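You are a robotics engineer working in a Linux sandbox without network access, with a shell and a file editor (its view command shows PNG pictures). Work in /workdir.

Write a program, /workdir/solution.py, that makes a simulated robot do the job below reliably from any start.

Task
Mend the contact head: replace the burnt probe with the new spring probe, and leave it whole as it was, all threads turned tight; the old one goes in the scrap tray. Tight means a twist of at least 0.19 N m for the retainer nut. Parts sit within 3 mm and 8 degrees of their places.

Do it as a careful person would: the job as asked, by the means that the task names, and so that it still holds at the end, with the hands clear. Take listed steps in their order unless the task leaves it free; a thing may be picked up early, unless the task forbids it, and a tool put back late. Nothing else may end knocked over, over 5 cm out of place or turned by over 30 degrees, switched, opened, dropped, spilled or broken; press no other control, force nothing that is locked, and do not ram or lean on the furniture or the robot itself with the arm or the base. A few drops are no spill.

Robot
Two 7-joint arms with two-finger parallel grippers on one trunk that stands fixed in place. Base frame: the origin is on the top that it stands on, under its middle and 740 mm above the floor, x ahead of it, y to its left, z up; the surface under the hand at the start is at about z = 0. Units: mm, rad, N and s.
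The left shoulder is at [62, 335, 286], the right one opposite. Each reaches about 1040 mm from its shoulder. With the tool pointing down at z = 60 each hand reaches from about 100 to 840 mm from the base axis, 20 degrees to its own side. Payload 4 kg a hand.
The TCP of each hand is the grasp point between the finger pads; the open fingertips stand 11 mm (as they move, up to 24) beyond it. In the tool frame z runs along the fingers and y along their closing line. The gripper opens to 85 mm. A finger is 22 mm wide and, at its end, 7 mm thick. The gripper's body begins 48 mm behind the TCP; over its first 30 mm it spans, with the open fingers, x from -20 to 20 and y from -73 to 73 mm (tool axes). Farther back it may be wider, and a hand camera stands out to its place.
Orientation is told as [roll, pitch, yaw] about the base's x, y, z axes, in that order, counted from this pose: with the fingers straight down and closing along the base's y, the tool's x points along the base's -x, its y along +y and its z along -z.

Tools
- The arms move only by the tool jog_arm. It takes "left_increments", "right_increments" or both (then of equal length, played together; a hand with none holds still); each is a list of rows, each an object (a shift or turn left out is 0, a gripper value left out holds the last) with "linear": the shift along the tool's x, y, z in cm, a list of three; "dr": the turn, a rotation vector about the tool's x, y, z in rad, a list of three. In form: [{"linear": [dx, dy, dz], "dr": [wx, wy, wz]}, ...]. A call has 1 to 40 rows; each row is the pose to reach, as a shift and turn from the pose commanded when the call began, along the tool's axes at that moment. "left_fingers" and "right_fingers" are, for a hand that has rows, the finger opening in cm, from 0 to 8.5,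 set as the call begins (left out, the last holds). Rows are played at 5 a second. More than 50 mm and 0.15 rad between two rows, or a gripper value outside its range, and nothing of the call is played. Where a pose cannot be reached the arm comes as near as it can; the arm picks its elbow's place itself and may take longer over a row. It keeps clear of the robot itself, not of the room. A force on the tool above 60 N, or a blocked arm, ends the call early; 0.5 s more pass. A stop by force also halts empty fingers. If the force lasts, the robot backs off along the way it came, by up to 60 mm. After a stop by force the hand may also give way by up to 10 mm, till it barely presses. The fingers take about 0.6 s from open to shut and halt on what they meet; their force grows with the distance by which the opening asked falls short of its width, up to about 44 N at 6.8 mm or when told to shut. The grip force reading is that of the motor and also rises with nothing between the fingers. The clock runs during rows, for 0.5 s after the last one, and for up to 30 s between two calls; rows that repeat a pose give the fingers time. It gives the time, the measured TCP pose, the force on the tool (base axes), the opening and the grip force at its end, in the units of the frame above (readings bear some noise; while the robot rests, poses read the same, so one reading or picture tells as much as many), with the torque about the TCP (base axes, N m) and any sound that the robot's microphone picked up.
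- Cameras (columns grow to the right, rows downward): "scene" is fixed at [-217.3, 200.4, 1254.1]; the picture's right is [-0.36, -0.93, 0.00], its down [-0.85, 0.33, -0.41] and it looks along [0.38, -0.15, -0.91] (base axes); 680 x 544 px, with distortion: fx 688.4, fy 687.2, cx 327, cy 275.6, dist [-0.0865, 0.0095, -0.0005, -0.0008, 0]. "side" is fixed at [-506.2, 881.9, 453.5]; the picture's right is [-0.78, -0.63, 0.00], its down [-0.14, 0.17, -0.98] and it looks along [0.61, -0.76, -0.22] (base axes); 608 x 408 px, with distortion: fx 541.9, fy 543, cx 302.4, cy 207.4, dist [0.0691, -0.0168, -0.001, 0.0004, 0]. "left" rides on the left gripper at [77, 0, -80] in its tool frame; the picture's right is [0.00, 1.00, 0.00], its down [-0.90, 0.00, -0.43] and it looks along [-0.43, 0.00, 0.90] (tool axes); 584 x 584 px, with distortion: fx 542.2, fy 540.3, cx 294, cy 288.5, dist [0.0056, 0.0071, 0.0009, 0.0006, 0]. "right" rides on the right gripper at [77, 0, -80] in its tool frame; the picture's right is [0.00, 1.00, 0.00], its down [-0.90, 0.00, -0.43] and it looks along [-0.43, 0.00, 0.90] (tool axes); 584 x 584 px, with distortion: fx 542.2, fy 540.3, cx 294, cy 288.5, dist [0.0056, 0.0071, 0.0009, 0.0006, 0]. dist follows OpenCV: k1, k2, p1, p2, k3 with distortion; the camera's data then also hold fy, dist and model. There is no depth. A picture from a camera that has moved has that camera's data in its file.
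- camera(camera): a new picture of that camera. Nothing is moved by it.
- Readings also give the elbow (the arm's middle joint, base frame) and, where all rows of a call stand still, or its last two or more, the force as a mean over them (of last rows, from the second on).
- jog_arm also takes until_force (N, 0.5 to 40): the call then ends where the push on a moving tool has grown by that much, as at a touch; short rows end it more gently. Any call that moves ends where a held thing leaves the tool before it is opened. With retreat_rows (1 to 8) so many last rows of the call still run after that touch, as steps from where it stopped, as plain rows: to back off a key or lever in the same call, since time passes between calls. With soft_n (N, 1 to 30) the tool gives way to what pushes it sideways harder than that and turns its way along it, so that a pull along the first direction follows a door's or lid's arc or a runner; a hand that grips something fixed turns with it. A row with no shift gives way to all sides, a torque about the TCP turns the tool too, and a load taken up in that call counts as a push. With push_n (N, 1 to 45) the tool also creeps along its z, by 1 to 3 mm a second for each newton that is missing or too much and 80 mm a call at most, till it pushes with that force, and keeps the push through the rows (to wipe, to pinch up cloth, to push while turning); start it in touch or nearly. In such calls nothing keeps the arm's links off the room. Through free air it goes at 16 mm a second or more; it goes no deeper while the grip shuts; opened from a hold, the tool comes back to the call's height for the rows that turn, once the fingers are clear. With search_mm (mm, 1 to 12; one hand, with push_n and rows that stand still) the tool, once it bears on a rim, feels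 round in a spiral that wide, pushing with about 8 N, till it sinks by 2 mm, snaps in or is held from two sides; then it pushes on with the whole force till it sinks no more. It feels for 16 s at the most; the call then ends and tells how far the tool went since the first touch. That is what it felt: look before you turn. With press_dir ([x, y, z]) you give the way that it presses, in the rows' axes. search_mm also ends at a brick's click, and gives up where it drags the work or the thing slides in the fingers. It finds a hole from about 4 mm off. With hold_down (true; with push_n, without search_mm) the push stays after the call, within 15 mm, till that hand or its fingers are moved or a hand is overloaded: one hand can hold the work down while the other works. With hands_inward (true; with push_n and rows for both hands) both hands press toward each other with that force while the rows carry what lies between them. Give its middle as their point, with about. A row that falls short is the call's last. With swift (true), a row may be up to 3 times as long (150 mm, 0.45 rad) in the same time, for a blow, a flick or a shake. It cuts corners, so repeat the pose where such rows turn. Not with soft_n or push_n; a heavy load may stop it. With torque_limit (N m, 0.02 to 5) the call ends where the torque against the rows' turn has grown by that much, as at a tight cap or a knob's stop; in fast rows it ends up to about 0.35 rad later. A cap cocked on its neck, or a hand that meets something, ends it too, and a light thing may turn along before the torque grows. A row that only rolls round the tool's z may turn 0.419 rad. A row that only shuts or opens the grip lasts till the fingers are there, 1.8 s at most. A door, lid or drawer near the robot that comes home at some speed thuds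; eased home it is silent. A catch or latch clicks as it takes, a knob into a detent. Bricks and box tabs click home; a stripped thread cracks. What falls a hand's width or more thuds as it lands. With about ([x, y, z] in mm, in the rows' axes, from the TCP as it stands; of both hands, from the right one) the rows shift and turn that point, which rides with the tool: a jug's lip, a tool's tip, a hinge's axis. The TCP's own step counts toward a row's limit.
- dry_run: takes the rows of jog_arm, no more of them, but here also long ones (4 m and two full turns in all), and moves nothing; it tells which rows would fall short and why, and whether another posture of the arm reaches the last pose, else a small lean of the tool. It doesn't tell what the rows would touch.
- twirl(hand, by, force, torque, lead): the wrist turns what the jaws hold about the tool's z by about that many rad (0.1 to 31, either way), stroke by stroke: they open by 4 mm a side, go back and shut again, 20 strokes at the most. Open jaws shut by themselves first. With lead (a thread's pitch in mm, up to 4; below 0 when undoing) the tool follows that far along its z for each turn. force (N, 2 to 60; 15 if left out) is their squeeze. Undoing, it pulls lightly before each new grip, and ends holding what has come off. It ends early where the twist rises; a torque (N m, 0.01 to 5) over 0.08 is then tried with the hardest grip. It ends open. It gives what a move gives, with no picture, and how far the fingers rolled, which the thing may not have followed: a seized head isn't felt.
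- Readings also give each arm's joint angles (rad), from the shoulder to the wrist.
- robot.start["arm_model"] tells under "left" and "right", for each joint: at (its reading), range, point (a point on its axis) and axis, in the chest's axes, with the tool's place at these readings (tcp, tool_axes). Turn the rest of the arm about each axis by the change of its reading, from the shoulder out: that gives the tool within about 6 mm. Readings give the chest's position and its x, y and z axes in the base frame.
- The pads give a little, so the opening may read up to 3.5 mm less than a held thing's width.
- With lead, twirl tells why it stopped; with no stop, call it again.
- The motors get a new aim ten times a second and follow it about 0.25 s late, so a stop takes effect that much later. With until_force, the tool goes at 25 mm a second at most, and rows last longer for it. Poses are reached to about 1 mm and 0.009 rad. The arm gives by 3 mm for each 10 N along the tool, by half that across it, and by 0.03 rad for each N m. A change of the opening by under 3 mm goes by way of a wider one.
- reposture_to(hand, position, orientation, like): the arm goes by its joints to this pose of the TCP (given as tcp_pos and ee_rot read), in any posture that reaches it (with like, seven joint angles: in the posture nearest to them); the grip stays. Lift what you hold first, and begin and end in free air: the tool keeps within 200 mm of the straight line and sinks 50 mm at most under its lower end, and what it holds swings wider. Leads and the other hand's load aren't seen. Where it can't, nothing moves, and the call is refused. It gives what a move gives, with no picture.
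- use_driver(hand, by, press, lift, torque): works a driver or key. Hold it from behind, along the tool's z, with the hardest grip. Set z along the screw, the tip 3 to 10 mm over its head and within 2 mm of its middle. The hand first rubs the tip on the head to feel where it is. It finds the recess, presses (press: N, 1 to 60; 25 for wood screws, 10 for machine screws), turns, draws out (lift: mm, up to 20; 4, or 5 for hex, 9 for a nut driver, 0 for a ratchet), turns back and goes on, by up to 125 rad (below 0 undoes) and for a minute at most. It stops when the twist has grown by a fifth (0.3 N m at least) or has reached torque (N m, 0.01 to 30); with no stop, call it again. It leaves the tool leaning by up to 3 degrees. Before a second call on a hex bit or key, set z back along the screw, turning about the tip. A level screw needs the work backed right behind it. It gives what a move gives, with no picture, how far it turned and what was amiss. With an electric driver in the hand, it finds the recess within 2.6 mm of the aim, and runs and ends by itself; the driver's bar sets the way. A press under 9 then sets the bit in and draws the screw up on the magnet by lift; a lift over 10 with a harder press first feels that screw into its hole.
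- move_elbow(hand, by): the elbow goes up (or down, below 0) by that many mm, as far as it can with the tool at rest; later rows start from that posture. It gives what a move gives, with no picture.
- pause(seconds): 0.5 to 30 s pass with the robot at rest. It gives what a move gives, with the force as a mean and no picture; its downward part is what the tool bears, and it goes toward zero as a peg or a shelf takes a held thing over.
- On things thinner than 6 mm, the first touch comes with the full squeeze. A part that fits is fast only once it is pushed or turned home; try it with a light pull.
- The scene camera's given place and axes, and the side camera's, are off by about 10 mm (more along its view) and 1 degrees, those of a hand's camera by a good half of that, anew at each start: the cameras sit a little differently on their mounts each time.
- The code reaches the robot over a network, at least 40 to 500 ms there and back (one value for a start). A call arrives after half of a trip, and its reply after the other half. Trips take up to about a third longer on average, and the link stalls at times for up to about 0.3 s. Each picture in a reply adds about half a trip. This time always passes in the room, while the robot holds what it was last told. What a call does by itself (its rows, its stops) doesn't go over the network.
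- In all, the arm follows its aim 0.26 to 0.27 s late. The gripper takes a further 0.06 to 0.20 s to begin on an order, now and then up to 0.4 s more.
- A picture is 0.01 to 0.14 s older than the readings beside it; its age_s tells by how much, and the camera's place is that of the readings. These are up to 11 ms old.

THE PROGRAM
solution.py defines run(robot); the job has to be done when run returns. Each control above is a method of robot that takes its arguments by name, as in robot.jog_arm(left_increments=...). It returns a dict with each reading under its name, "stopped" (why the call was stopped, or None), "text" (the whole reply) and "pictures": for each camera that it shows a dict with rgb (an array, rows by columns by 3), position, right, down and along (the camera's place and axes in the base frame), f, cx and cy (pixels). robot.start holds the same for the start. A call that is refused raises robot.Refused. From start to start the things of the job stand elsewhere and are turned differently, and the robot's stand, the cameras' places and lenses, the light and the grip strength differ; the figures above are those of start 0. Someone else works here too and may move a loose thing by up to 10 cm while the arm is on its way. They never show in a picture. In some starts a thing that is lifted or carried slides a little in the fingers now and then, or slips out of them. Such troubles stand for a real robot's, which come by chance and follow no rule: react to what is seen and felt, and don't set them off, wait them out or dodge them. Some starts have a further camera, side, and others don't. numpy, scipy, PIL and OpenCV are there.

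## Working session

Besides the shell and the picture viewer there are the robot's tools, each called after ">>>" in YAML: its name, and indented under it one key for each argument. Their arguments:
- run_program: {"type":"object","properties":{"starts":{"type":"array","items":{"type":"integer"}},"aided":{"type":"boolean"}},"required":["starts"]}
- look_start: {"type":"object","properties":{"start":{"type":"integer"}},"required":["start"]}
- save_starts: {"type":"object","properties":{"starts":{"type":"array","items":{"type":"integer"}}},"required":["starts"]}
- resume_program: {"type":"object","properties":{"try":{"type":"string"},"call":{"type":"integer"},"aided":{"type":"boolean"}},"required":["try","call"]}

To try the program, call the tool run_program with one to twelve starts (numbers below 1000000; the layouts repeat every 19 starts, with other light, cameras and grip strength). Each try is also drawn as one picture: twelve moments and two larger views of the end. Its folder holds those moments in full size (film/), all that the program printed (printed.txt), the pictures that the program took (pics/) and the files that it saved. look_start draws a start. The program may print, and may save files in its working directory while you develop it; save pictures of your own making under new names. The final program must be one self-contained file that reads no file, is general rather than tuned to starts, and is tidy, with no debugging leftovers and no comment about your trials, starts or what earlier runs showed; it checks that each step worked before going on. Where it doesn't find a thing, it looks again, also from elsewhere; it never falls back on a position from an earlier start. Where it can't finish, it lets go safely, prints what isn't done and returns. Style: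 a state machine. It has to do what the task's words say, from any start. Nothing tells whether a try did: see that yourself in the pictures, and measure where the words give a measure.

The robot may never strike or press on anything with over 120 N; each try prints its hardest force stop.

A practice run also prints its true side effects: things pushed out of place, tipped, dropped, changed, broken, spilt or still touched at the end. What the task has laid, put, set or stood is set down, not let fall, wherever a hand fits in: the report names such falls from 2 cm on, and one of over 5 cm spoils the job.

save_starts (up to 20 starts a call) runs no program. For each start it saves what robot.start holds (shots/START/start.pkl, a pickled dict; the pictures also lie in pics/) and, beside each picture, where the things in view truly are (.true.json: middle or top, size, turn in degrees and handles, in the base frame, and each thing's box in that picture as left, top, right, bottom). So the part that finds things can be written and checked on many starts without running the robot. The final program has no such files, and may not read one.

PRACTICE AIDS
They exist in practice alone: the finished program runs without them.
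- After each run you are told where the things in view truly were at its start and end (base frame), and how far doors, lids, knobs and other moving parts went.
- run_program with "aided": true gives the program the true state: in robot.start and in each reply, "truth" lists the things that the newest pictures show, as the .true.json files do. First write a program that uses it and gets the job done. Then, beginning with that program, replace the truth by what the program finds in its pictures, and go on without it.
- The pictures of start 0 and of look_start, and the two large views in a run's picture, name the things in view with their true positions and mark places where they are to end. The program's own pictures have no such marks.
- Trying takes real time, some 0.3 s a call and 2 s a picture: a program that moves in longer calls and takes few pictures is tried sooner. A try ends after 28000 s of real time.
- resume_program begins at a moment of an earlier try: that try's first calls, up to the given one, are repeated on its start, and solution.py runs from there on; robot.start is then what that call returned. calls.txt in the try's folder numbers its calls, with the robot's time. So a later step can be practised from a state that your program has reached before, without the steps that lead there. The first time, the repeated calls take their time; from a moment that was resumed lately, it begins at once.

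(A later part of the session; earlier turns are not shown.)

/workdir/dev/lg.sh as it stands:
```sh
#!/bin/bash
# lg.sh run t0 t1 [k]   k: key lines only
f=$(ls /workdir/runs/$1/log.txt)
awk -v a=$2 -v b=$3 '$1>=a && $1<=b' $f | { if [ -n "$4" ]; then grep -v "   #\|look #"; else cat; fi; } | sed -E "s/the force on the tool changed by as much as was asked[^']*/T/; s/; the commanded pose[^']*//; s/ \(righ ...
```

```bash
cd /workdir; echo == 92; dev/lg.sh 018_start92 385 560 k | cut -c1-170; dev/lg.sh 018_start92 410 460 | grep "#" | head -14 | cut -c1-170; echo == 90; dev/lg.sh 018_start90 370 445 k | cut -c1-170
```

```text
== 92
 389.6 DROP retainer at [277.6 50.9 116.5]
 390.7 PRINT remove_retainer Trouble: dropped on purpose.
 390.7 STATE recover (share 0.98)
 399.2 match retainer 1 ([320.0, 45.9, 12.0], 76, 90) 1.0
 423.2 match retainer 5 ([319.6, 45.5, 12.0], -104, 90) 0.99
 423.2 LOCATE retainer ok ([319.6, 45.5, 12.0], 76, 90) TRUE ([319.0, 46.0, 12.0], -104.0, 90, [0.0, 24.0])
 423.2 NUDGE retainer
 457.6 NUDGED True
 462.6 match retainer 1 ([331.5, 42.6, 5.0], -105, 0) 0.97
 484.3 match retainer 5 ([331.4, 43.2, 5.0], 76, 0) 0.99
 484.3 LOCATE retainer ok ([331.4, 43.2, 5.0], 76, 180) TRUE ([331.0, 43.0, 5.0], -104.0, 180, [0.0, 10.0])
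 484.3 TUMBLE retainer
 484.3 pinches (0, [], 0)
 484.3 TUMBLED False ([331.4, 43.2, 5.0], 76, 180)
 484.3 NUDGE retainer
 512.0 NUDGED True
 518.0 match retainer 1 ([336.9, 28.1, 5.0], 64, 0) 0.97
 539.9 match retainer 5 ([336.4, 28.0, 5.0], 64, 0) 0.99
 539.9 LOCATE retainer ok ([336.4, 28.0, 5.0], 64, 180) TRUE None
 539.9 TUMBLE retainer
 539.9 pinches (0, [], 0)
 539.9 TUMBLED False ([336.4, 28.0, 5.0], 64, 180)
 539.9 NUDGE retainer
 410.5 look #119 [412.3 72.7 211. 0.32 -0.15]
 414.2 #120 {n: 13, fingers: 8.5} [317.0, 142.3, 210.7] [ 1.61 -0.15] w 85.0 q [ 0.79 -0.57 0.24] 
 415.8 #121 move_elbow {by: 200} [317.2, 142.6, 211.0] [ 1.62 -0.15] w 85.0 q [ 0.73 -0.2 0.41] [OOR: row 1]
 417.0 look #123 [317.2 142.5 210.8 1.62 -0.15]
 420.6 #124 {n: 13, fingers: 8.5} [224.8, 71.0, 210.7] [ 2.92 -0.16] w 85.0 q [ 0.44 -0.55 1.3 ] 
 422.1 #125 move_elbow {by: 200} [224.8, 70.7, 210.5] [ 2.92 -0.15] w 85.0 q [ 0.4 -0.29 1.42] [OOR: row 1]
 423.2 look #127 [224.9 70.7 210.4 2.92 -0.15]
 437.2 #128 {n: 14, fingers: 0.0} [304.1, 71.1, 114.5] [1.42 0. ] w 0.0 q [0.59 0.05 0.42] 
 438.1 #129 {n: 1} [304.1, 71.1, 114.5] [1.42 0. ] w 0.0 q [0.59 0.05 0.42] 
 440.4 #131 {n: 3} [304.0, 69.6, 113.4] [1.42 0. ] w 0.0 q [0.59 0.05 0.43] 
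 442.8 #133 {n: 3} [304.1, 71.1, 112.1] [1.42 0. ] w 0.0 q [0.6 0.05 0.42] 
 448.0 #135 {n: 17, uf: 6} [303.7, 69.8, 42.4] [1.42 0. ] w 0.0 q [0.72 0.05 0.44] 
 450.4 #137 {n: 3} [304.7, 70.6, 43.4] [1.42 0. ] w 0.0 q [0.72 0.05 0.44] 
 454.9 #139 {n: 14, uf: 8} [348.8, 60.1, 44.0] [1.42 0. ] w 0.0 q [0.74 0.04 0.52] 
== 90
 372.5 DROP retainer at [347. 68.7 116.2]
 373.5 PRINT remove_retainer Trouble: dropped on purpose.
 373.5 STATE recover (share 1.00)
 381.5 match retainer 1 ([353.0, 71.1, 12.0], -74, 90) 1.0
 403.5 match retainer 5 ([350.5, 79.3, 12.0], -74, 90) 0.83
 403.5 LOCATE retainer ok ([350.5, 79.3, 12.0], 106, 90) TRUE ([353.0, 71.0, 12.0], -74.0, 90, [0.0, 24.0])
 403.5 NUDGE retainer
 403.5 NUDGED False
 403.5 TUMBLE retainer
 403.5 pinches (0, [], 0)
 403.5 TUMBLED False ([350.5, 79.3, 12.0], 106, 90)
 403.5 NUDGE retainer
 403.5 NUDGED False
 403.5 PRINT recover Trouble: the retainer cannot be stood up.
 403.5 STATE recover (share 0.83)
 424.6 match retainer 1 ([353.1, 70.8, 12.0], 106, 90) 1.0
 444.7 match retainer 5 ([355.6, 62.3, 12.0], 106, 90) 0.8
 444.7 LOCATE retainer ok ([355.6, 62.3, 12.0], 106, 90) TRUE ([353.0, 71.0, 12.0], -74.0, 90, [0.0, 24.0])
 444.7 NUDGE retainer
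 444.7 NUDGED False
 444.7 TUMBLE retainer
 444.7 pinches (0, [], 0)
 444.7 TUMBLED False ([355.6, 62.3, 12.0], 106, 90)
 444.7 NUDGE retainer
 444.7 NUDGED False
 444.7 PRINT recover Trouble: the retainer cannot be stood up.
 444.7 STATE recover (share 0.80)
```

```bash
cd /workdir; echo == 88; dev/lg.sh 018_start88 128 590 k | cut -c1-170; echo == 91; dev/lg.sh 018_start91 1070 1325 k | cut -c1-170; echo == 86; dev/lg.sh 018_start86 620 830 | grep -v "fingers: 8.5" | cut -c1-150
```

```text
== 88
 129.0 DROP guard at [266.6 36.9 170.1]
 130.5 PRINT remove_guard Trouble: dropped on purpose.
 130.5 STATE recover (share 0.97)
 150.5 feel_top 90.1
 164.2 feel_top 90.39999999999999
 168.4 match guard 1 ([192.8, 77.2, 20.0], -93, 90) 1.0
 197.7 match guard 5 ([189.4, 77.3, 20.0], -95, 90) 1.0
 197.7 LOCATE guard ok ([189.4, 77.3, 20.0], 85, 90) TRUE ([191.0, 77.0, 20.0], -94.0, 90, [0.0, 40.0])
 238.0 feel_top 39.8
 238.0 TUMBLE guard
 238.0 pinches (378, array([[194.42, 151.39, 24.59, 1.5 , -0.1 ]]), np.float64(84.0))
 281.9 TUMBLED True ([91.7, 66.1, 20.0], 131, 90)
 288.9 match guard 1 ([93.3, 65.1, 20.0], -48, 90) 1.0
 317.5 match guard 5 ([93.3, 66.1, 20.0], -48, 90) 1.0
 317.5 LOCATE guard ok ([93.3, 66.1, 20.0], 132, 90) TRUE ([93.0, 66.0, 20.0], -49.0, 90, [0.0, 40.0])
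 356.1 feel_top 39.5
 356.1 TUMBLE guard
 356.1 pinches (337, array([[ 51.83, 112.97, 23.06, 2.3 , -0.65]]), np.float64(84.0))
 385.7 TUMBLED RAISED ([92.7, 66.9, 20.0], 132, 90)
 385.7 PRINT recover Trouble: the fingers did not close on the guard.
 385.7 STATE recover (share 1.00)
 399.0 match guard 1 ([157.8, 48.2, 20.0], -49, 90) 0.99
 428.0 match guard 5 ([158.4, 47.1, 20.0], -50, 90) 0.99
 428.0 LOCATE guard ok ([158.4, 47.1, 20.0], 130, 90) TRUE ([160.0, 48.0, 20.0], -49.0, 90, [0.0, 40.0])
 467.7 feel_top 39.8
 467.7 TUMBLE guard
 467.7 pinches (296, array([[106.32, 107.97, 34.68, 2.28, -0.86]]), np.float64(84.0))
 467.7 NO WAY [106.32 107.97 104.68 2.28 -0.86]
 467.7 NO WAY [105.82 108.57 103.73 2.28 -0.84]
 467.7 NO WAY [104.9 109.63 105.04 2.28 -0.84]
 467.7 NO WAY [103.59 111.17 113.06 2.28 -0.86]
 514.8 TUMBLED True ([255.3, 408.1, 20.0], -50, 90)
 523.9 match guard 1 ([253.9, 407.3, 20.0], -49, 90) 1.0
 542.1 match guard 3 ([254.4, 408.5, 20.0], 131, 90) 1.0
 542.1 LOCATE guard ok ([254.4, 408.5, 20.0], -49, 90) TRUE ([255.0, 407.0, 20.0], 131.0, 90, [0.0, 40.0])
 542.1 NO WAY [255. 407.4 156.2 7.2 0. ]
 542.1 NO WAY [255. 407.4 156.2 2.48 0. ]
 542.1 NO WAY [255. 407.4 156.2 5.63 0. ]
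 542.1 NO WAY [255. 407.4 156.2 4.05 0. ]
 542.1 feel_top RAISED
 542.1 PRINT recover Trouble: there is no clear way for the hand.
 542.1 STATE recover (share 1.00)
 565.6 match guard 1 ([256.2, 406.2, 20.0], 132, 90) 1.0
 588.7 match guard 4 ([253.2, 407.9, 20.0], -49, 90) 1.0
 588.7 LOCATE guard ok ([253.2, 407.9, 20.0], -49, 90) TRUE ([255.0, 407.0, 20.0], 131.0, 90, [0.0, 40.0])
 588.7 NO WAY [254.88 406.39 156.2 7.17 0. ]
 588.7 NO WAY [254.88 406.39 156.2 2.46 0. ]
 588.7 NO WAY [254.88 406.39 156.2 5.6 0. ]
 588.7 NO WAY [254.88 406.39 156.2 4.03 0. ]
 588.7 feel_top RAISED
 588.7 PRINT recover Trouble: there is no clear way for the hand.
 588.7 STATE recover (share 1.00)
== 91
1075.2 DROP guard at [478.6 -31.4 167.7]
1076.2 PRINT fit_guard Trouble: dropped on purpose.
1076.2 STATE recover (share 1.00)
1088.8 feel_top 124.7
1096.2 feel_top 136.20000000000002
1100.0 match guard 1 ([460.3, 165.0, 31.0], -63, 0) 0.0
1123.5 match guard 5 ([462.6, -2.2, 97.6], 173, 25) 0.26
1149.4 match guard 1 ([418.9, 177.2, 31.0], -63, 0) 0.0
1154.9 match guard 1 ([733.3, 18.0, 20.0], 175, 90) 0.14
1161.0 match guard 1 ([371.8, -483.0, 31.0], 153, 0) 0.0
1168.2 match guard 1 ([286.3, 186.0, 31.0], 15, 0) 0.0
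1176.1 match guard 1 ([586.3, -476.6, 31.0], 153, 0) 0.0
1184.2 match guard 1 ([141.9, -460.7, 31.0], 66, 0) 0.0
1193.3 match guard 1 ([728.7, 60.5, 31.0], 135, 0) 0.01
1202.3 match guard 1 ([-196.7, -21.8, 31.0], -63, 0) 0.0
1210.9 match guard 1 ([611.6, -421.4, 31.0], 180, 180) 0.18
1217.4 match guard 1 ([1046.5, -433.8, 31.0], -24, 0) 0.0
1223.3 match guard 1 ([821.2, -422.1, 31.0], 179, 180) 0.14
1223.3 NO WAY [-101.62 -176.41 321.02 2.35 0. ]
1234.9 match guard 1 ([165.3, -436.0, 31.0], -131, 0) 0.0
1250.6 match guard 1 ([41.9, -417.3, 20.0], 11, 90) 0.03
1259.4 match guard 1 ([791.3, -629.5, 31.0], -179, 0) 0.0
1272.0 match guard 1 ([-78.6, -420.7, 20.0], -176, 90) 0.28
1272.0 NO WAY [ -63.85 -455.68 287.19 -4.16 0.44]
1272.0 NO WAY [-105.18 -512.36 229.65 -1.91 -0.15]
1272.0 NO WAY [ -72.16 -515.92 229.65 -1.56 -0.15]
1272.0 NO WAY [ -70.94 -599.43 354.24 -1.56 -0.15]
1287.1 match guard 2 ([-78.7, -421.4, 20.0], -176, 90) 0.18
1287.1 match guard 1 ([12.3, -581.6, 31.0], -158, 0) 0.0
1302.2 match guard 1 ([372.0, -742.7, 31.0], 32, 0) 0.0
1307.9 match guard 1 ([673.8, -1069.5, 20.0], 46, 90) 0.43
1307.9 match guard 1 ([710.5, -1114.7, 20.0], 82, 90) 1.0
1307.9 LOCATE guard ok ([710.5, -1114.7, 20.0], 82, 90) TRUE ([465.0, 3.0, 102.0], 0.0, 31, [60.0, 144.0])
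1307.9 NO WAY [ 685.35 -1090.3 156.2 -0.75 0. ]
1307.9 NO WAY [ 685.35 -1090.3 156.2 -2.32 0. ]
1307.9 NO WAY [ 685.35 -1090.3 156.2 0.82 0. ]
1307.9 NO WAY [ 685.35 -1090.3 156.2 2.39 0. ]
1307.9 feel_top RAISED
1307.9 PRINT recover Trouble: there is no clear way for the hand.
1307.9 STATE recover (share 1.00)
1321.5 match guard 1 ([669.9, -1066.8, 20.0], 177, 90) 0.84
1321.5 match guard 1 ([665.8, -1058.3, 20.0], -144, 90) 0.3
1321.5 LOCATE guard ok ([665.8, -1058.3, 20.0], 36, 90) TRUE ([465.0, 3.0, 102.0], 0.0, 31, [60.0, 144.0])
1321.5 NO WAY [ 673.22 -1069.77 156.2 5.22 0. ]
1321.5 NO WAY [ 673.22 -1069.77 156.2 0.5 0. ]
1321.5 NO WAY [ 673.22 -1069.77 156.2 3.65 0. ]
1321.5 NO WAY [ 673.22 -1069.77 156.2 2.08 0. ]
1321.5 feel_top RAISED
1321.5 PRINT recover Trouble: there is no clear way for the hand.
1321.5 STATE recover (share 0.30)
== 86
 621.7 #217 {n: 3} [230.1, 187.3, 41.5] [ 1.19 -0. ] w 33.6 q [ 0.85 -0.14 -0.16] 
 624.2 #219 {n: 1, fingers: 0.0} [230.1, 187.3, 41.5] [ 1.19 -0. ] w 11.7 q [ 0.85 -0.14 -0.16] 
 627.2 #221 {n: 6, uf: 20} [229.9, 186.6, 58.2] [ 1.19 -0. ] w 11.7 q [ 0.83 -0.14 -0.16] 
 628.7 #222 {n: 4} [228.2, 187.1, 70.4] [ 1.19 -0. ] w 11.7 q [ 0.81 -0.14 -0.16] 
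 630.8 #223 {n: 5} [228.6, 108.2, 118.2] [1.36 0. ] w 0.0 q [ 0.6 -0.2 0.03] [stopped in row 5: the held thing left the tool]
 630.8 PRINT fit_new_probe Trouble: the right arm was stopped: stopped in row 5: the held thing left the tool
 630.8 STATE recover (share 0.67)
 633.0 #225 {n: 1, fingers: 0.8} [228.6, 108.3, 117.9] [1.36 0. ] w 8.0 q [ 0.6 -0.2 0.03] 
 635.9 #227 {n: 5} [228.0, 104.8, 218.8] [1.36 0. ] w 8.0 q [ 0.46 -0.23 0.06] 
 639.1 look #230 [215.5 72.7 327. 1.2 0.44]
 639.1 match new probe 1 ([202.4, 180.2, 6.0], -179, 90) 0.19
 645.8 look #233 [238.6 152.3 139.4 -0.66 -0.15]
 650.7 look #236 [238.5 207.1 139.3 0.64 -0.15]
 655.1 look #239 [199.8 224.7 140.2 1.59 -0.15]
 661.2 #241 move_elbow {by: 200} [158.3, 173.4, 139.0] [-3.04 -0.15] w 84.8 q [ 0.64 -0.25 1.53] [OOR: row 1]
 662.3 look #243 [158.3 173.4 138.8 -3.04 -0.15]
 662.3 match new probe 5 ([203.2, 180.2, 6.0], -178, 90) 0.47
 662.3 LOCATE new probe ok ([203.2, 180.2, 6.0], -27, 90) TRUE None
 662.3 TUMBLE new probe
 662.3 pinches (905, array([[196.1 , 179.93, 27.56, -3.11, -0.68]]), np.float64(34.0))
 681.3 #244 {n: 7, fingers: 3.4} [195.5, 178.6, 98.4] [-3.12 -0.67] w 34.6 q [0.8 0.09 0.94] 
 682.2 #245 {n: 1} [195.5, 178.6, 98.4] [-3.12 -0.67] w 34.6 q [0.8 0.09 0.94] 
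 684.6 #247 {n: 3} [197.4, 179.8, 96.4] [-3.12 -0.67] w 34.6 q [0.8 0.09 0.95] 
 687.0 #249 {n: 3} [195.1, 180.6, 97.7] [-3.12 -0.67] w 34.6 q [0.8 0.09 0.95] 
 689.5 #251 {n: 3} [197.2, 180.3, 97.2] [-3.12 -0.67] w 34.6 q [0.8 0.09 0.95] 
 691.9 #253 {n: 3} [195.6, 180.1, 98.3] [-3.12 -0.67] w 34.6 q [0.8 0.09 0.95] 
 697.1 #255 {n: 17, uf: 6} [195.8, 179.0, 27.4] [-3.12 -0.67] w 34.6 q [0.94 0.13 0.84] 
 699.5 #257 {n: 3} [196.4, 180.5, 27.6] [-3.12 -0.67] w 34.6 q [0.94 0.13 0.84] 
 702.0 #259 {n: 1, fingers: 0.0} [196.4, 180.5, 27.7] [-3.12 -0.67] w 11.6 q [0.94 0.13 0.84] 
 705.0 #261 {n: 6, uf: 20} [196.1, 181.1, 43.3] [-3.12 -0.67] w 11.6 q [0.9 0.12 0.87] 
 706.5 #262 {n: 4} [196.2, 181.7, 58.2] [-3.12 -0.67] w 11.6 q [0.88 0.12 0.89] 
 712.8 #263 {n: 19} [249.1, 338.8, 80.9] [2.37 0.91] w 11.6 q [ 1.25 -0.77 1.67] 
 715.1 #264 move_elbow {by: 200} [248.8, 338.8, 81.1] [2.38 0.91] w 11.6 q [ 1.12 -0.19 2.04] [OOR: row 1]
 717.8 #265 {n: 10, uf: 4} [252.0, 340.5, 43.0] [2.37 0.91] w 11.6 q [ 1.2 -0.2 2.08] 
 720.6 #266 {n: 27, uf: 3} [251.4, 340.8, 30.2] [2.37 0.91] w 11.6 q [ 1.22 -0.21 2.09] [stopped in row 11: T]
 723.1 #268 {n: 1, fingers: 3.4} [251.6, 339.4, 30.3] [2.37 0.91] w 34.5 q [ 1.22 -0.21 2.09] 
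 726.3 #270 {n: 7} [251.2, 338.7, 100.6] [2.37 0.91] w 34.5 q [ 1.1 -0.21 1.99] 
 726.3 TUMBLED True ([236.0, 354.6, 23.0], -44, 0)
 728.0 #271 {n: 5} [253.8, 337.6, 222.4] [2.38 0.91] w 34.5 q [ 0.93 -0.17 1.78] 
 732.9 #273 move_elbow {by: 200} [227.6, 318.3, 326.0] [1.31 0.44] w 85.3 q [0.57 0.25 0.11] [OOR: row 1]
 734.0 look #275 [227.4 318.3 325.8 1.31 0.44]
 734.0 match new probe 1 ([235.6, 353.9, 23.0], -150, 0) -0.5
 738.2 look #278 [200.5 213.9 327.9 1.31 0.44]
 738.2 match new probe 1 ([235.6, 354.7, 23.0], -118, 0) 0.01
 743.4 look #281 [418.4 218.3 324.7 0.98 0.44]
 743.4 match new probe 1 ([220.7, 363.1, 6.0], -30, 90) 0.96
 750.0 #283 move_elbow {by: 200} [257.0, 339.4, 140.2] [-0.61 -0.16] w 85.3 q [ 1.09 0.33 -1.71] [OOR: row 1]
 751.1 look #285 [256.9 339.3 139.8 -0.61 -0.16]
 756.1 look #288 [227.7 371.1 146.1 0.69 0.1 ]
 760.8 look #291 [215.1 373.2 146.1 1.99 0.1 ]
 760.8 match new probe 4 ([235.4, 355.0, 23.0], 94, 0) 0.1
 760.8 match new probe 1 ([505.6, 171.3, 23.0], 129, 0) 0.0
 775.6 look #294 [-14.3 215.6 324.7 1.7 0.44]
 775.6 match new probe 1 ([-180.5, 335.9, 23.0], -63, 0) 0.0
 782.1 look #297 [210.2 -37.7 323.4 1.64 0.44]
 782.1 match new probe 1 ([406.7, -127.3, 23.0], -97, 0) 0.0
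 787.3 look #300 [410.3 -24.3 325.6 0.71 0.44]
 787.3 match new probe 1 ([587.4, 138.5, 23.0], 15, 0) 0.0
 795.5 look #303 [ 12.4 -11.1 325. 2.8 0.44]
 795.5 match new probe 1 ([36.2, 54.2, 23.0], 97, 0) 0.0
 798.2 #304 {n: 3} [12.8, -10.3, 329.9] [2.8 0.44] w 85.3 q [-0.02 -0.36 1.67] 
 802.3 #305 reposture_to {} [224.9, -284.8, 329.8] [1.99 0.44] w 85.3 q [-0.17 0.05 2.36] 
 804.8 look #308 [ 224.4 -284. 325.4 1.99 0.44]
 804.8 match new probe 1 ([404.3, -266.8, 23.0], 44, 0) 0.0
 807.6 #309 {n: 3} [224.2, -284.1, 329.5] [1.99 0.44] w 85.3 q [-0.17 0.05 2.36] 
 815.3 #310 reposture_to {} [403.3, -257.2, 330.2] [0.21 0.44] w 85.3 q [-0.2 -0.03 0.02] 
 817.8 look #313 [ 403.6 -257.2 325.6 0.21 0.44]
 817.8 match new probe 1 ([508.4, -83.4, 23.0], -63, 0) 0.0
 820.7 #314 {n: 3} [404.4, -257.4, 330.4] [0.21 0.44] w 85.3 q [-0.19 -0.03 0.03] 
 826.9 #315 reposture_to {} [-94.1, -176.2, 329.7] [2.36 0. ] w 85.3 q [-0.22 -0.09 0.04] 
 829.3 look #318 [ -93.3 -176.5 310.9 2.35 0. ]
 829.3 match new probe 1 ([-192.1, -265.2, 23.0], -63, 0) 0.0
 829.3 LOCATE new probe RAISED ([236.0, 354.6, 23.0], -44, 0) TRUE None
 829.3 PRINT recover Trouble: the new probe is not to be seen.
 829.3 STATE recover (share 0.00)
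```

```bash
cd /workdir; ls; ls src dev; wc -l src/*.py; cat build.sh; cat src/a_base.py src/b_parts.py
```

```text
build.sh
dev
pics
runs
shots
solution.py
src
src_v1
start0
v
dev:
a1.py
a2.py
a3.py
collect.py
data.py
drop.py
e1.py
e2.py
e3.py
e4.py
e5.py
e6.py
e7.py
f2.py
fallen.py
geo.py
hook.py
lg.sh
lib.py
mont.py
moved.py
resume.json
resume.py
ret.py
show.py
slides.py
stats.py
sub.py
t1.py
t10.py
t11.py
t2.py
t3.py
t4.py
t5.py
t6.py
t7.py
t8.py
t9.py
two.py
xlib.py

src:
a_base.py
b_parts.py
c_view.py
d_fit.py
d_sight.py
e_arm.py
f_space.py
g_place.py
h_hand.py
i_keep.py
j_job.py
    89 src/a_base.py
   183 src/b_parts.py
   135 src/c_view.py
   192 src/d_fit.py
   124 src/d_sight.py
   264 src/e_arm.py
    85 src/f_space.py
   231 src/g_place.py
   230 src/h_hand.py
   204 src/i_keep.py
   277 src/j_job.py
  2014 total
#!/bin/bash
cd /workdir
cat src/?_*.py > solution.py
for f in "$@"; do cat dev/$f.py >> solution.py; done
python3 -c "import ast;ast.parse(open('/workdir/solution.py').read())" && wc -l solution.py
"""Mend the contact head: swap its burnt probe for the new one and close it again.

Units are mm, rad and N. A pose is a 4 x 4 matrix in the base frame, whose
z = 0 is the bench top. A part's own frame has its origin in the middle of its
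underside, x along its length and z up. A stance is a tool pose with a level
closing line, given as (x, y, z, heading, tilt): the heading is the side on
which the hand camera stands, and the tilt swings the fingers toward that side.
"""
import itertools

import cv2
import numpy as np
from scipy.optimize import least_squares
from scipy.spatial.transform import Rotation


class Trouble(Exception):
    """A step did not work. Its weight counts against the program's patience."""

    def __init__(self, reason, weight=1):
        super().__init__(reason)
        self.weight = weight


# ---------------------------------------------------------------- geometry

def frame(x=0.0, y=0.0, z=0.0, yaw=0.0, pitch=0.0, roll=0.0):
    """The pose at (x, y, z), turned about z, then its own y, then its own x."""
    pose = np.eye(4)
    pose[:3, :3] = Rotation.from_euler('ZYX', [yaw, pitch, roll]).as_matrix()
    pose[:3, 3] = x, y, z
    return pose


def moved(pose, points):
    return np.asarray(points, float) @ pose[:3, :3].T + pose[:3, 3]


def carried(poses, points):
    """The same points moved by each of several poses."""
    return np.tensordot(poses[..., :3, :], np.c_[points, np.ones(len(points))], (-1, -1)).swapaxes(-1, -2)


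def inverse(pose):
    return np.linalg.inv(pose)


def wrap(angle, period=2 * np.pi):
    return (angle + period / 2) % period - period / 2


def yaw_of(pose):
    return np.arctan2(pose[1, 0], pose[0, 0])


def length(vectors):
    return np.linalg.norm(vectors, axis=-1)


def ranked(costs, usable):
    """The indices of the usable entries, the cheapest first."""
    order = np.argsort(costs, kind='stable')
    return order[usable[order]]


def tool_poses(stances):
    """The tool's pose for each stance."""
    stances = np.asarray(stances, float)
    ch, sh = np.cos(stances[..., 3]), np.sin(stances[..., 3])
    ct, st = np.cos(stances[..., 4]), np.sin(stances[..., 4])
    poses = np.zeros(stances.shape[:-1] + (4, 4))
    poses[..., :3, 0] = np.stack([ch * ct, sh * ct, st], -1)
    poses[..., :2, 1] = np.stack([sh, -ch], -1)
    poses[..., :3, 2] = np.stack([ch * st, sh * st, -ct], -1)
    poses[..., :3, 3] = stances[..., :3]
    poses[..., 3, 3] = 1
    return poses


def stance_of(poses):
    """The stance nearest to each tool pose."""
    return np.concatenate([poses[..., :3, 3], np.arctan2(poses[..., 0, 1:2], -poses[..., 1, 1:2]),
                           np.arctan2(poses[..., 2, 0:1], -poses[..., 2, 2:3])], -1)


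def raised(stances, by):
    return np.asarray(stances, float) + np.array([0, 0, by, 0, 0])


# ---------------------------------------------------------------- the things of the job

FINGER_PLAY = 22.0   # how much wider than a part the fingers open for it


def prism(outline, bottom, top):
    return np.array([[x, y, z] for z in (bottom, top) for x, y in outline], float)


def slab(long, wide, bottom, top, chamfer=0.0):
    a, b = long / 2, wide / 2
    corner = [(a, b - chamfer), (a - chamfer, b)] if chamfer else [(a, b)]
    return prism([(x * i, y * j) for x, y in corner for i in (1, -1) for j in (1, -1)], bottom, top)


def drum(radius, bottom, top, x=0.0, y=0.0):
    angles = np.linspace(0, 2 * np.pi, 24, endpoint=False)
    return prism(np.c_[x + radius * np.cos(angles), y + radius * np.sin(angles)], bottom, top)


def lattice(xs, ys, zs):
    return np.array(list(itertools.product(xs, ys, zs)), float)


class Shape:
    """A thing as a few convex pieces, and the colour that tells it from the bench.

    A solid is (pose, half sizes, rounding): a box that the hand has to keep clear of.
    """

    root = np.array([0, 0, 12.0])   # the solids reach this far into what they stand on

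    def __init__(self, name, colour, pieces):
        self.name, self.colour, self.pieces = name, colour, pieces
        self.bounds = [(piece.min(0), piece.max(0)) for piece in pieces]
        self.corners = np.concatenate(pieces)
        self.size = np.ptp(self.corners, axis=0)
        self.middle = np.array([0, 0, self.size[2] / 2])
        self.round = abs(self.size[0] - self.size[1]) < 0.1

    def at(self, pose):
        return [moved(pose, piece) for piece in self.pieces]

    def face(self, pose):
        """The pieces that show in the shape's colour at this pose."""
        return self.pieces

    def solids(self, pose):
        return [(pose @ frame(*(low + high - self.root) / 2), (high - low + self.root) / 2, 0.0) for low, high in self.bounds]


class Part(Shape):
    """A shape that is handled.

    tips: how far over its underside the fingers end when it stands upright.
    holds: where the pads find a hold when they close along its y, and along its z.
    leans: the (pitch, roll) in degrees at which it also rests on the bench, the easiest to set upright first.
    """

    root = np.zeros(3)

    def __init__(self, name, colour, pieces, tips, holds, leans):
        super().__init__(name, colour, pieces)
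        self.tips, self.holds = tips, dict(zip((1, 2), holds))
        self.width, self.opening = self.size[1], self.size[1] + FINGER_PLAY
        self.ribs = self.corners[::3] if self.round else np.concatenate([self.corners * [k, 1, 1] for k in (1, 0.6, 0.2)])
        between = np.concatenate([np.linspace(piece[:, None], piece, 13).reshape(-1, 3) for piece in pieces])
        self.filling = between[np.unique(np.round(between * 16 / self.size.max()), axis=0, return_index=True)[1]]
        turns = [frame(pitch=pitch, roll=roll) @ frame(*-self.middle) for pitch, roll in np.radians([(0, 0), *leans])]
        self.rests = [frame(z=-moved(turn, self.corners)[:, 2].min()) @ turn for turn in turns]

    def turned(self, pose, yaw=0.0, roll=0.0):
        """A pose turned about the part's own middle."""
        return pose @ frame(*self.middle, yaw, 0, roll) @ frame(*-self.middle)

    def likeness(self, pose, known):
        """Of the poses with the same outline as this one, the nearest to a known pose; if round, one with y level."""
        if self.round:
            return self.turned(pose, np.arctan2(pose[2, 1], pose[2, 0]))
        return max((self.turned(pose, yaw, roll) for yaw in (0, np.pi) for roll in (0, np.pi)),
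                   key=lambda twin: twin[:3, 2] @ known[:3, 2] + 0.3 * twin[:3, 0] @ known[:3, 0])

    def pinched(self, grip):
        """The pose in the tool frame that closing pads make of this one, and the axis that they close along."""
        axis = 2 if abs(grip[1, 2]) > 0.7 else 1
        if self.round and axis == 1:
            grip = self.turned(grip, np.arctan2(-grip[1, 0], grip[1, 1]))
        turn = np.eye(4)
        turn[:3, :3] = Rotation.from_rotvec(np.cross(grip[:3, axis], [0, np.sign(grip[1, axis]), 0])).as_matrix()
        middle = moved(grip, self.middle)
        return frame(middle[0], 0, middle[2]) @ turn @ frame(*-middle) @ grip, axis


class Probe(Part):
    def __init__(self, name, colour):
        super().__init__(name, colour, [drum(6, 0, 30), np.r_[drum(2.5, 30, 43), drum(1, 46, 46)]], 17.5,
                         [lattice([0], [0], range(1, 30)), lattice((-2, 2), (-2, 2), [23])], [(90, 0)])


class Nut(Part):
    """A knurled drum on a collar. Where it does not face upward it mirrors the bench, and so does not show."""

    def __init__(self):
        super().__init__('nut', 'grey', [drum(7.7, 0, 10), drum(12, 10, 23)], 9.3,
                         [lattice([0], [0], range(11, 23)), lattice(range(-6, 7, 3), range(-6, 7, 3), [11.5])],
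                         [(67, 0), (90, 0), (180, 0)])
        self.top, self.underside = [drum(12, 23, 23)], [self.pieces[0], drum(12, 10, 10)]

    def face(self, pose):
        up = pose[2, :3]
        if abs(up[2]) > 0.95:
            return self.top if up[2] > 0 else self.underside
        return [piece[(piece[:, :2] @ up[:2] > -3) | (up[2] * (piece[:, 2] - piece[:, 2].mean()) > 1)]
                for piece in self.pieces]


class Tray(Shape):
    FLOOR = 4.0

    def __init__(self):
        super().__init__('scrap tray', 'orange', [slab(130, 100, 0, 30, 6)])
        self.walls = ([slab(10, 102, 0, 30) + [x, 0, 0] for x in (-61, 61)]
                      + [slab(132, 10, 0, 30) + [0, y, 0] for y in (-46, 46)])

    def solids(self, pose):
        return ([(pose @ frame(x), np.array([4, 50, 30]), 0.0) for x in (-61, 61)]
                + [(pose @ frame(0, y), np.array([65, 4, 30]), 0.0) for y in (-46, 46)]
                + [(pose, np.array([65, 50, self.FLOOR]), 0.0)])


class Leaflet(Shape):
    """A sheet that leans back from its front edge, the local x axis, onto a leg."""

    LEAN = 0.47

    def __init__(self):
        self.sheet = frame(roll=-self.LEAN)
        super().__init__('leaflet', 'paper', [moved(self.sheet, slab(420, 1, 0, 297))])
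        self.wedge = np.r_[self.corners, slab(430, 200, 0, 0) + [0, 97, 0]]

    def solids(self, pose):
        return [(pose @ self.sheet @ frame(0, 1, 148), np.array([210, 2, 149]), 0.0),
                (pose @ frame(0, 140, 80), np.array([210, 55, 80]), 0.0),
                (pose @ frame(0, 105, 10), np.array([210, 90, 10]), 0.0)]


GUARD = Part('guard', None, [np.r_[slab(146, 40, 0, 58, 3), slab(140, 34, 62, 62, 3)]], 38.0,
             [lattice(range(-70, 71, 5), [0], range(3, 59, 5)), lattice((-71, 71), range(-17, 18), [31])],
             [(90, 0), (0, 90), (0, 180)])
RETAINER = Part('retainer', 'green', [slab(130, 24, 0, 10, 4)], 1.8,
                [lattice(range(-60, 61, 3), [0], (2, 5, 8)), lattice(range(-60, 61, 4), (-9, -3, 3, 9), [5])], [(0, 90)])
NUT = Nut()
OLD, NEW = Probe('burnt probe', 'brown'), Probe('new probe', 'brass')
TRAY = Tray()
BLOCK = Shape('spares block', 'paper', [slab(60, 44, 0, 16)])
HEAD = Shape('contact head', 'thing', [slab(208, 72, 0, 10, 6), slab(156, 52, 10, 40, 3),
                                       slab(136, 32, 40, 46, 3), slab(16, 92, 14, 30), drum(4, 46, 80)])
LEAFLET = Leaflet()

SOCKETS = (-52.0, -26.0, 26.0, 52.0)                                     # along the head
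SEATED = [Probe('probe', 'brass') for _ in SOCKETS]
SEATS = {GUARD: 40.0, NUT: 72.0, RETAINER: 62.0, OLD: 32.0, NEW: 32.0}   # heights on the head
NUT_ON_STUD = 79.5                                                       # its height before the thread has caught
BOLTS = [drum(4.8, 11.2, 11.2, x, y) for x in (-92.0, 92.0) for y in (-24.0, 24.0)]


def with_leaflet(*shapes):
    return {shape: shape.pieces for shape in shapes} | {LEAFLET: [LEAFLET.wedge]}


def with_shadow(pieces):
    """Pieces, and the ring of shadow that lies round their foot."""
    foot = np.array([point for point in np.concatenate(pieces) if point[2] < 15]) * [1, 1, 0]
    return [*pieces, (foot[:, None] + drum(10, 0, 3)[::4]).reshape(-1, 3)]


# For each part, the things whose colour may be taken for it, and the pieces of them to leave out of a search.
LOOKALIKES = {GUARD: {shape: with_shadow(pieces)
                      for shape, pieces in with_leaflet(HEAD, RETAINER, NUT, OLD, NEW, TRAY, BLOCK, *SEATED).items()},
              NUT: with_leaflet(HEAD, BLOCK, GUARD), RETAINER: with_leaflet(),
              OLD: with_leaflet(*SEATED) | {TRAY: TRAY.walls}, NEW: with_leaflet(*SEATED)}
```

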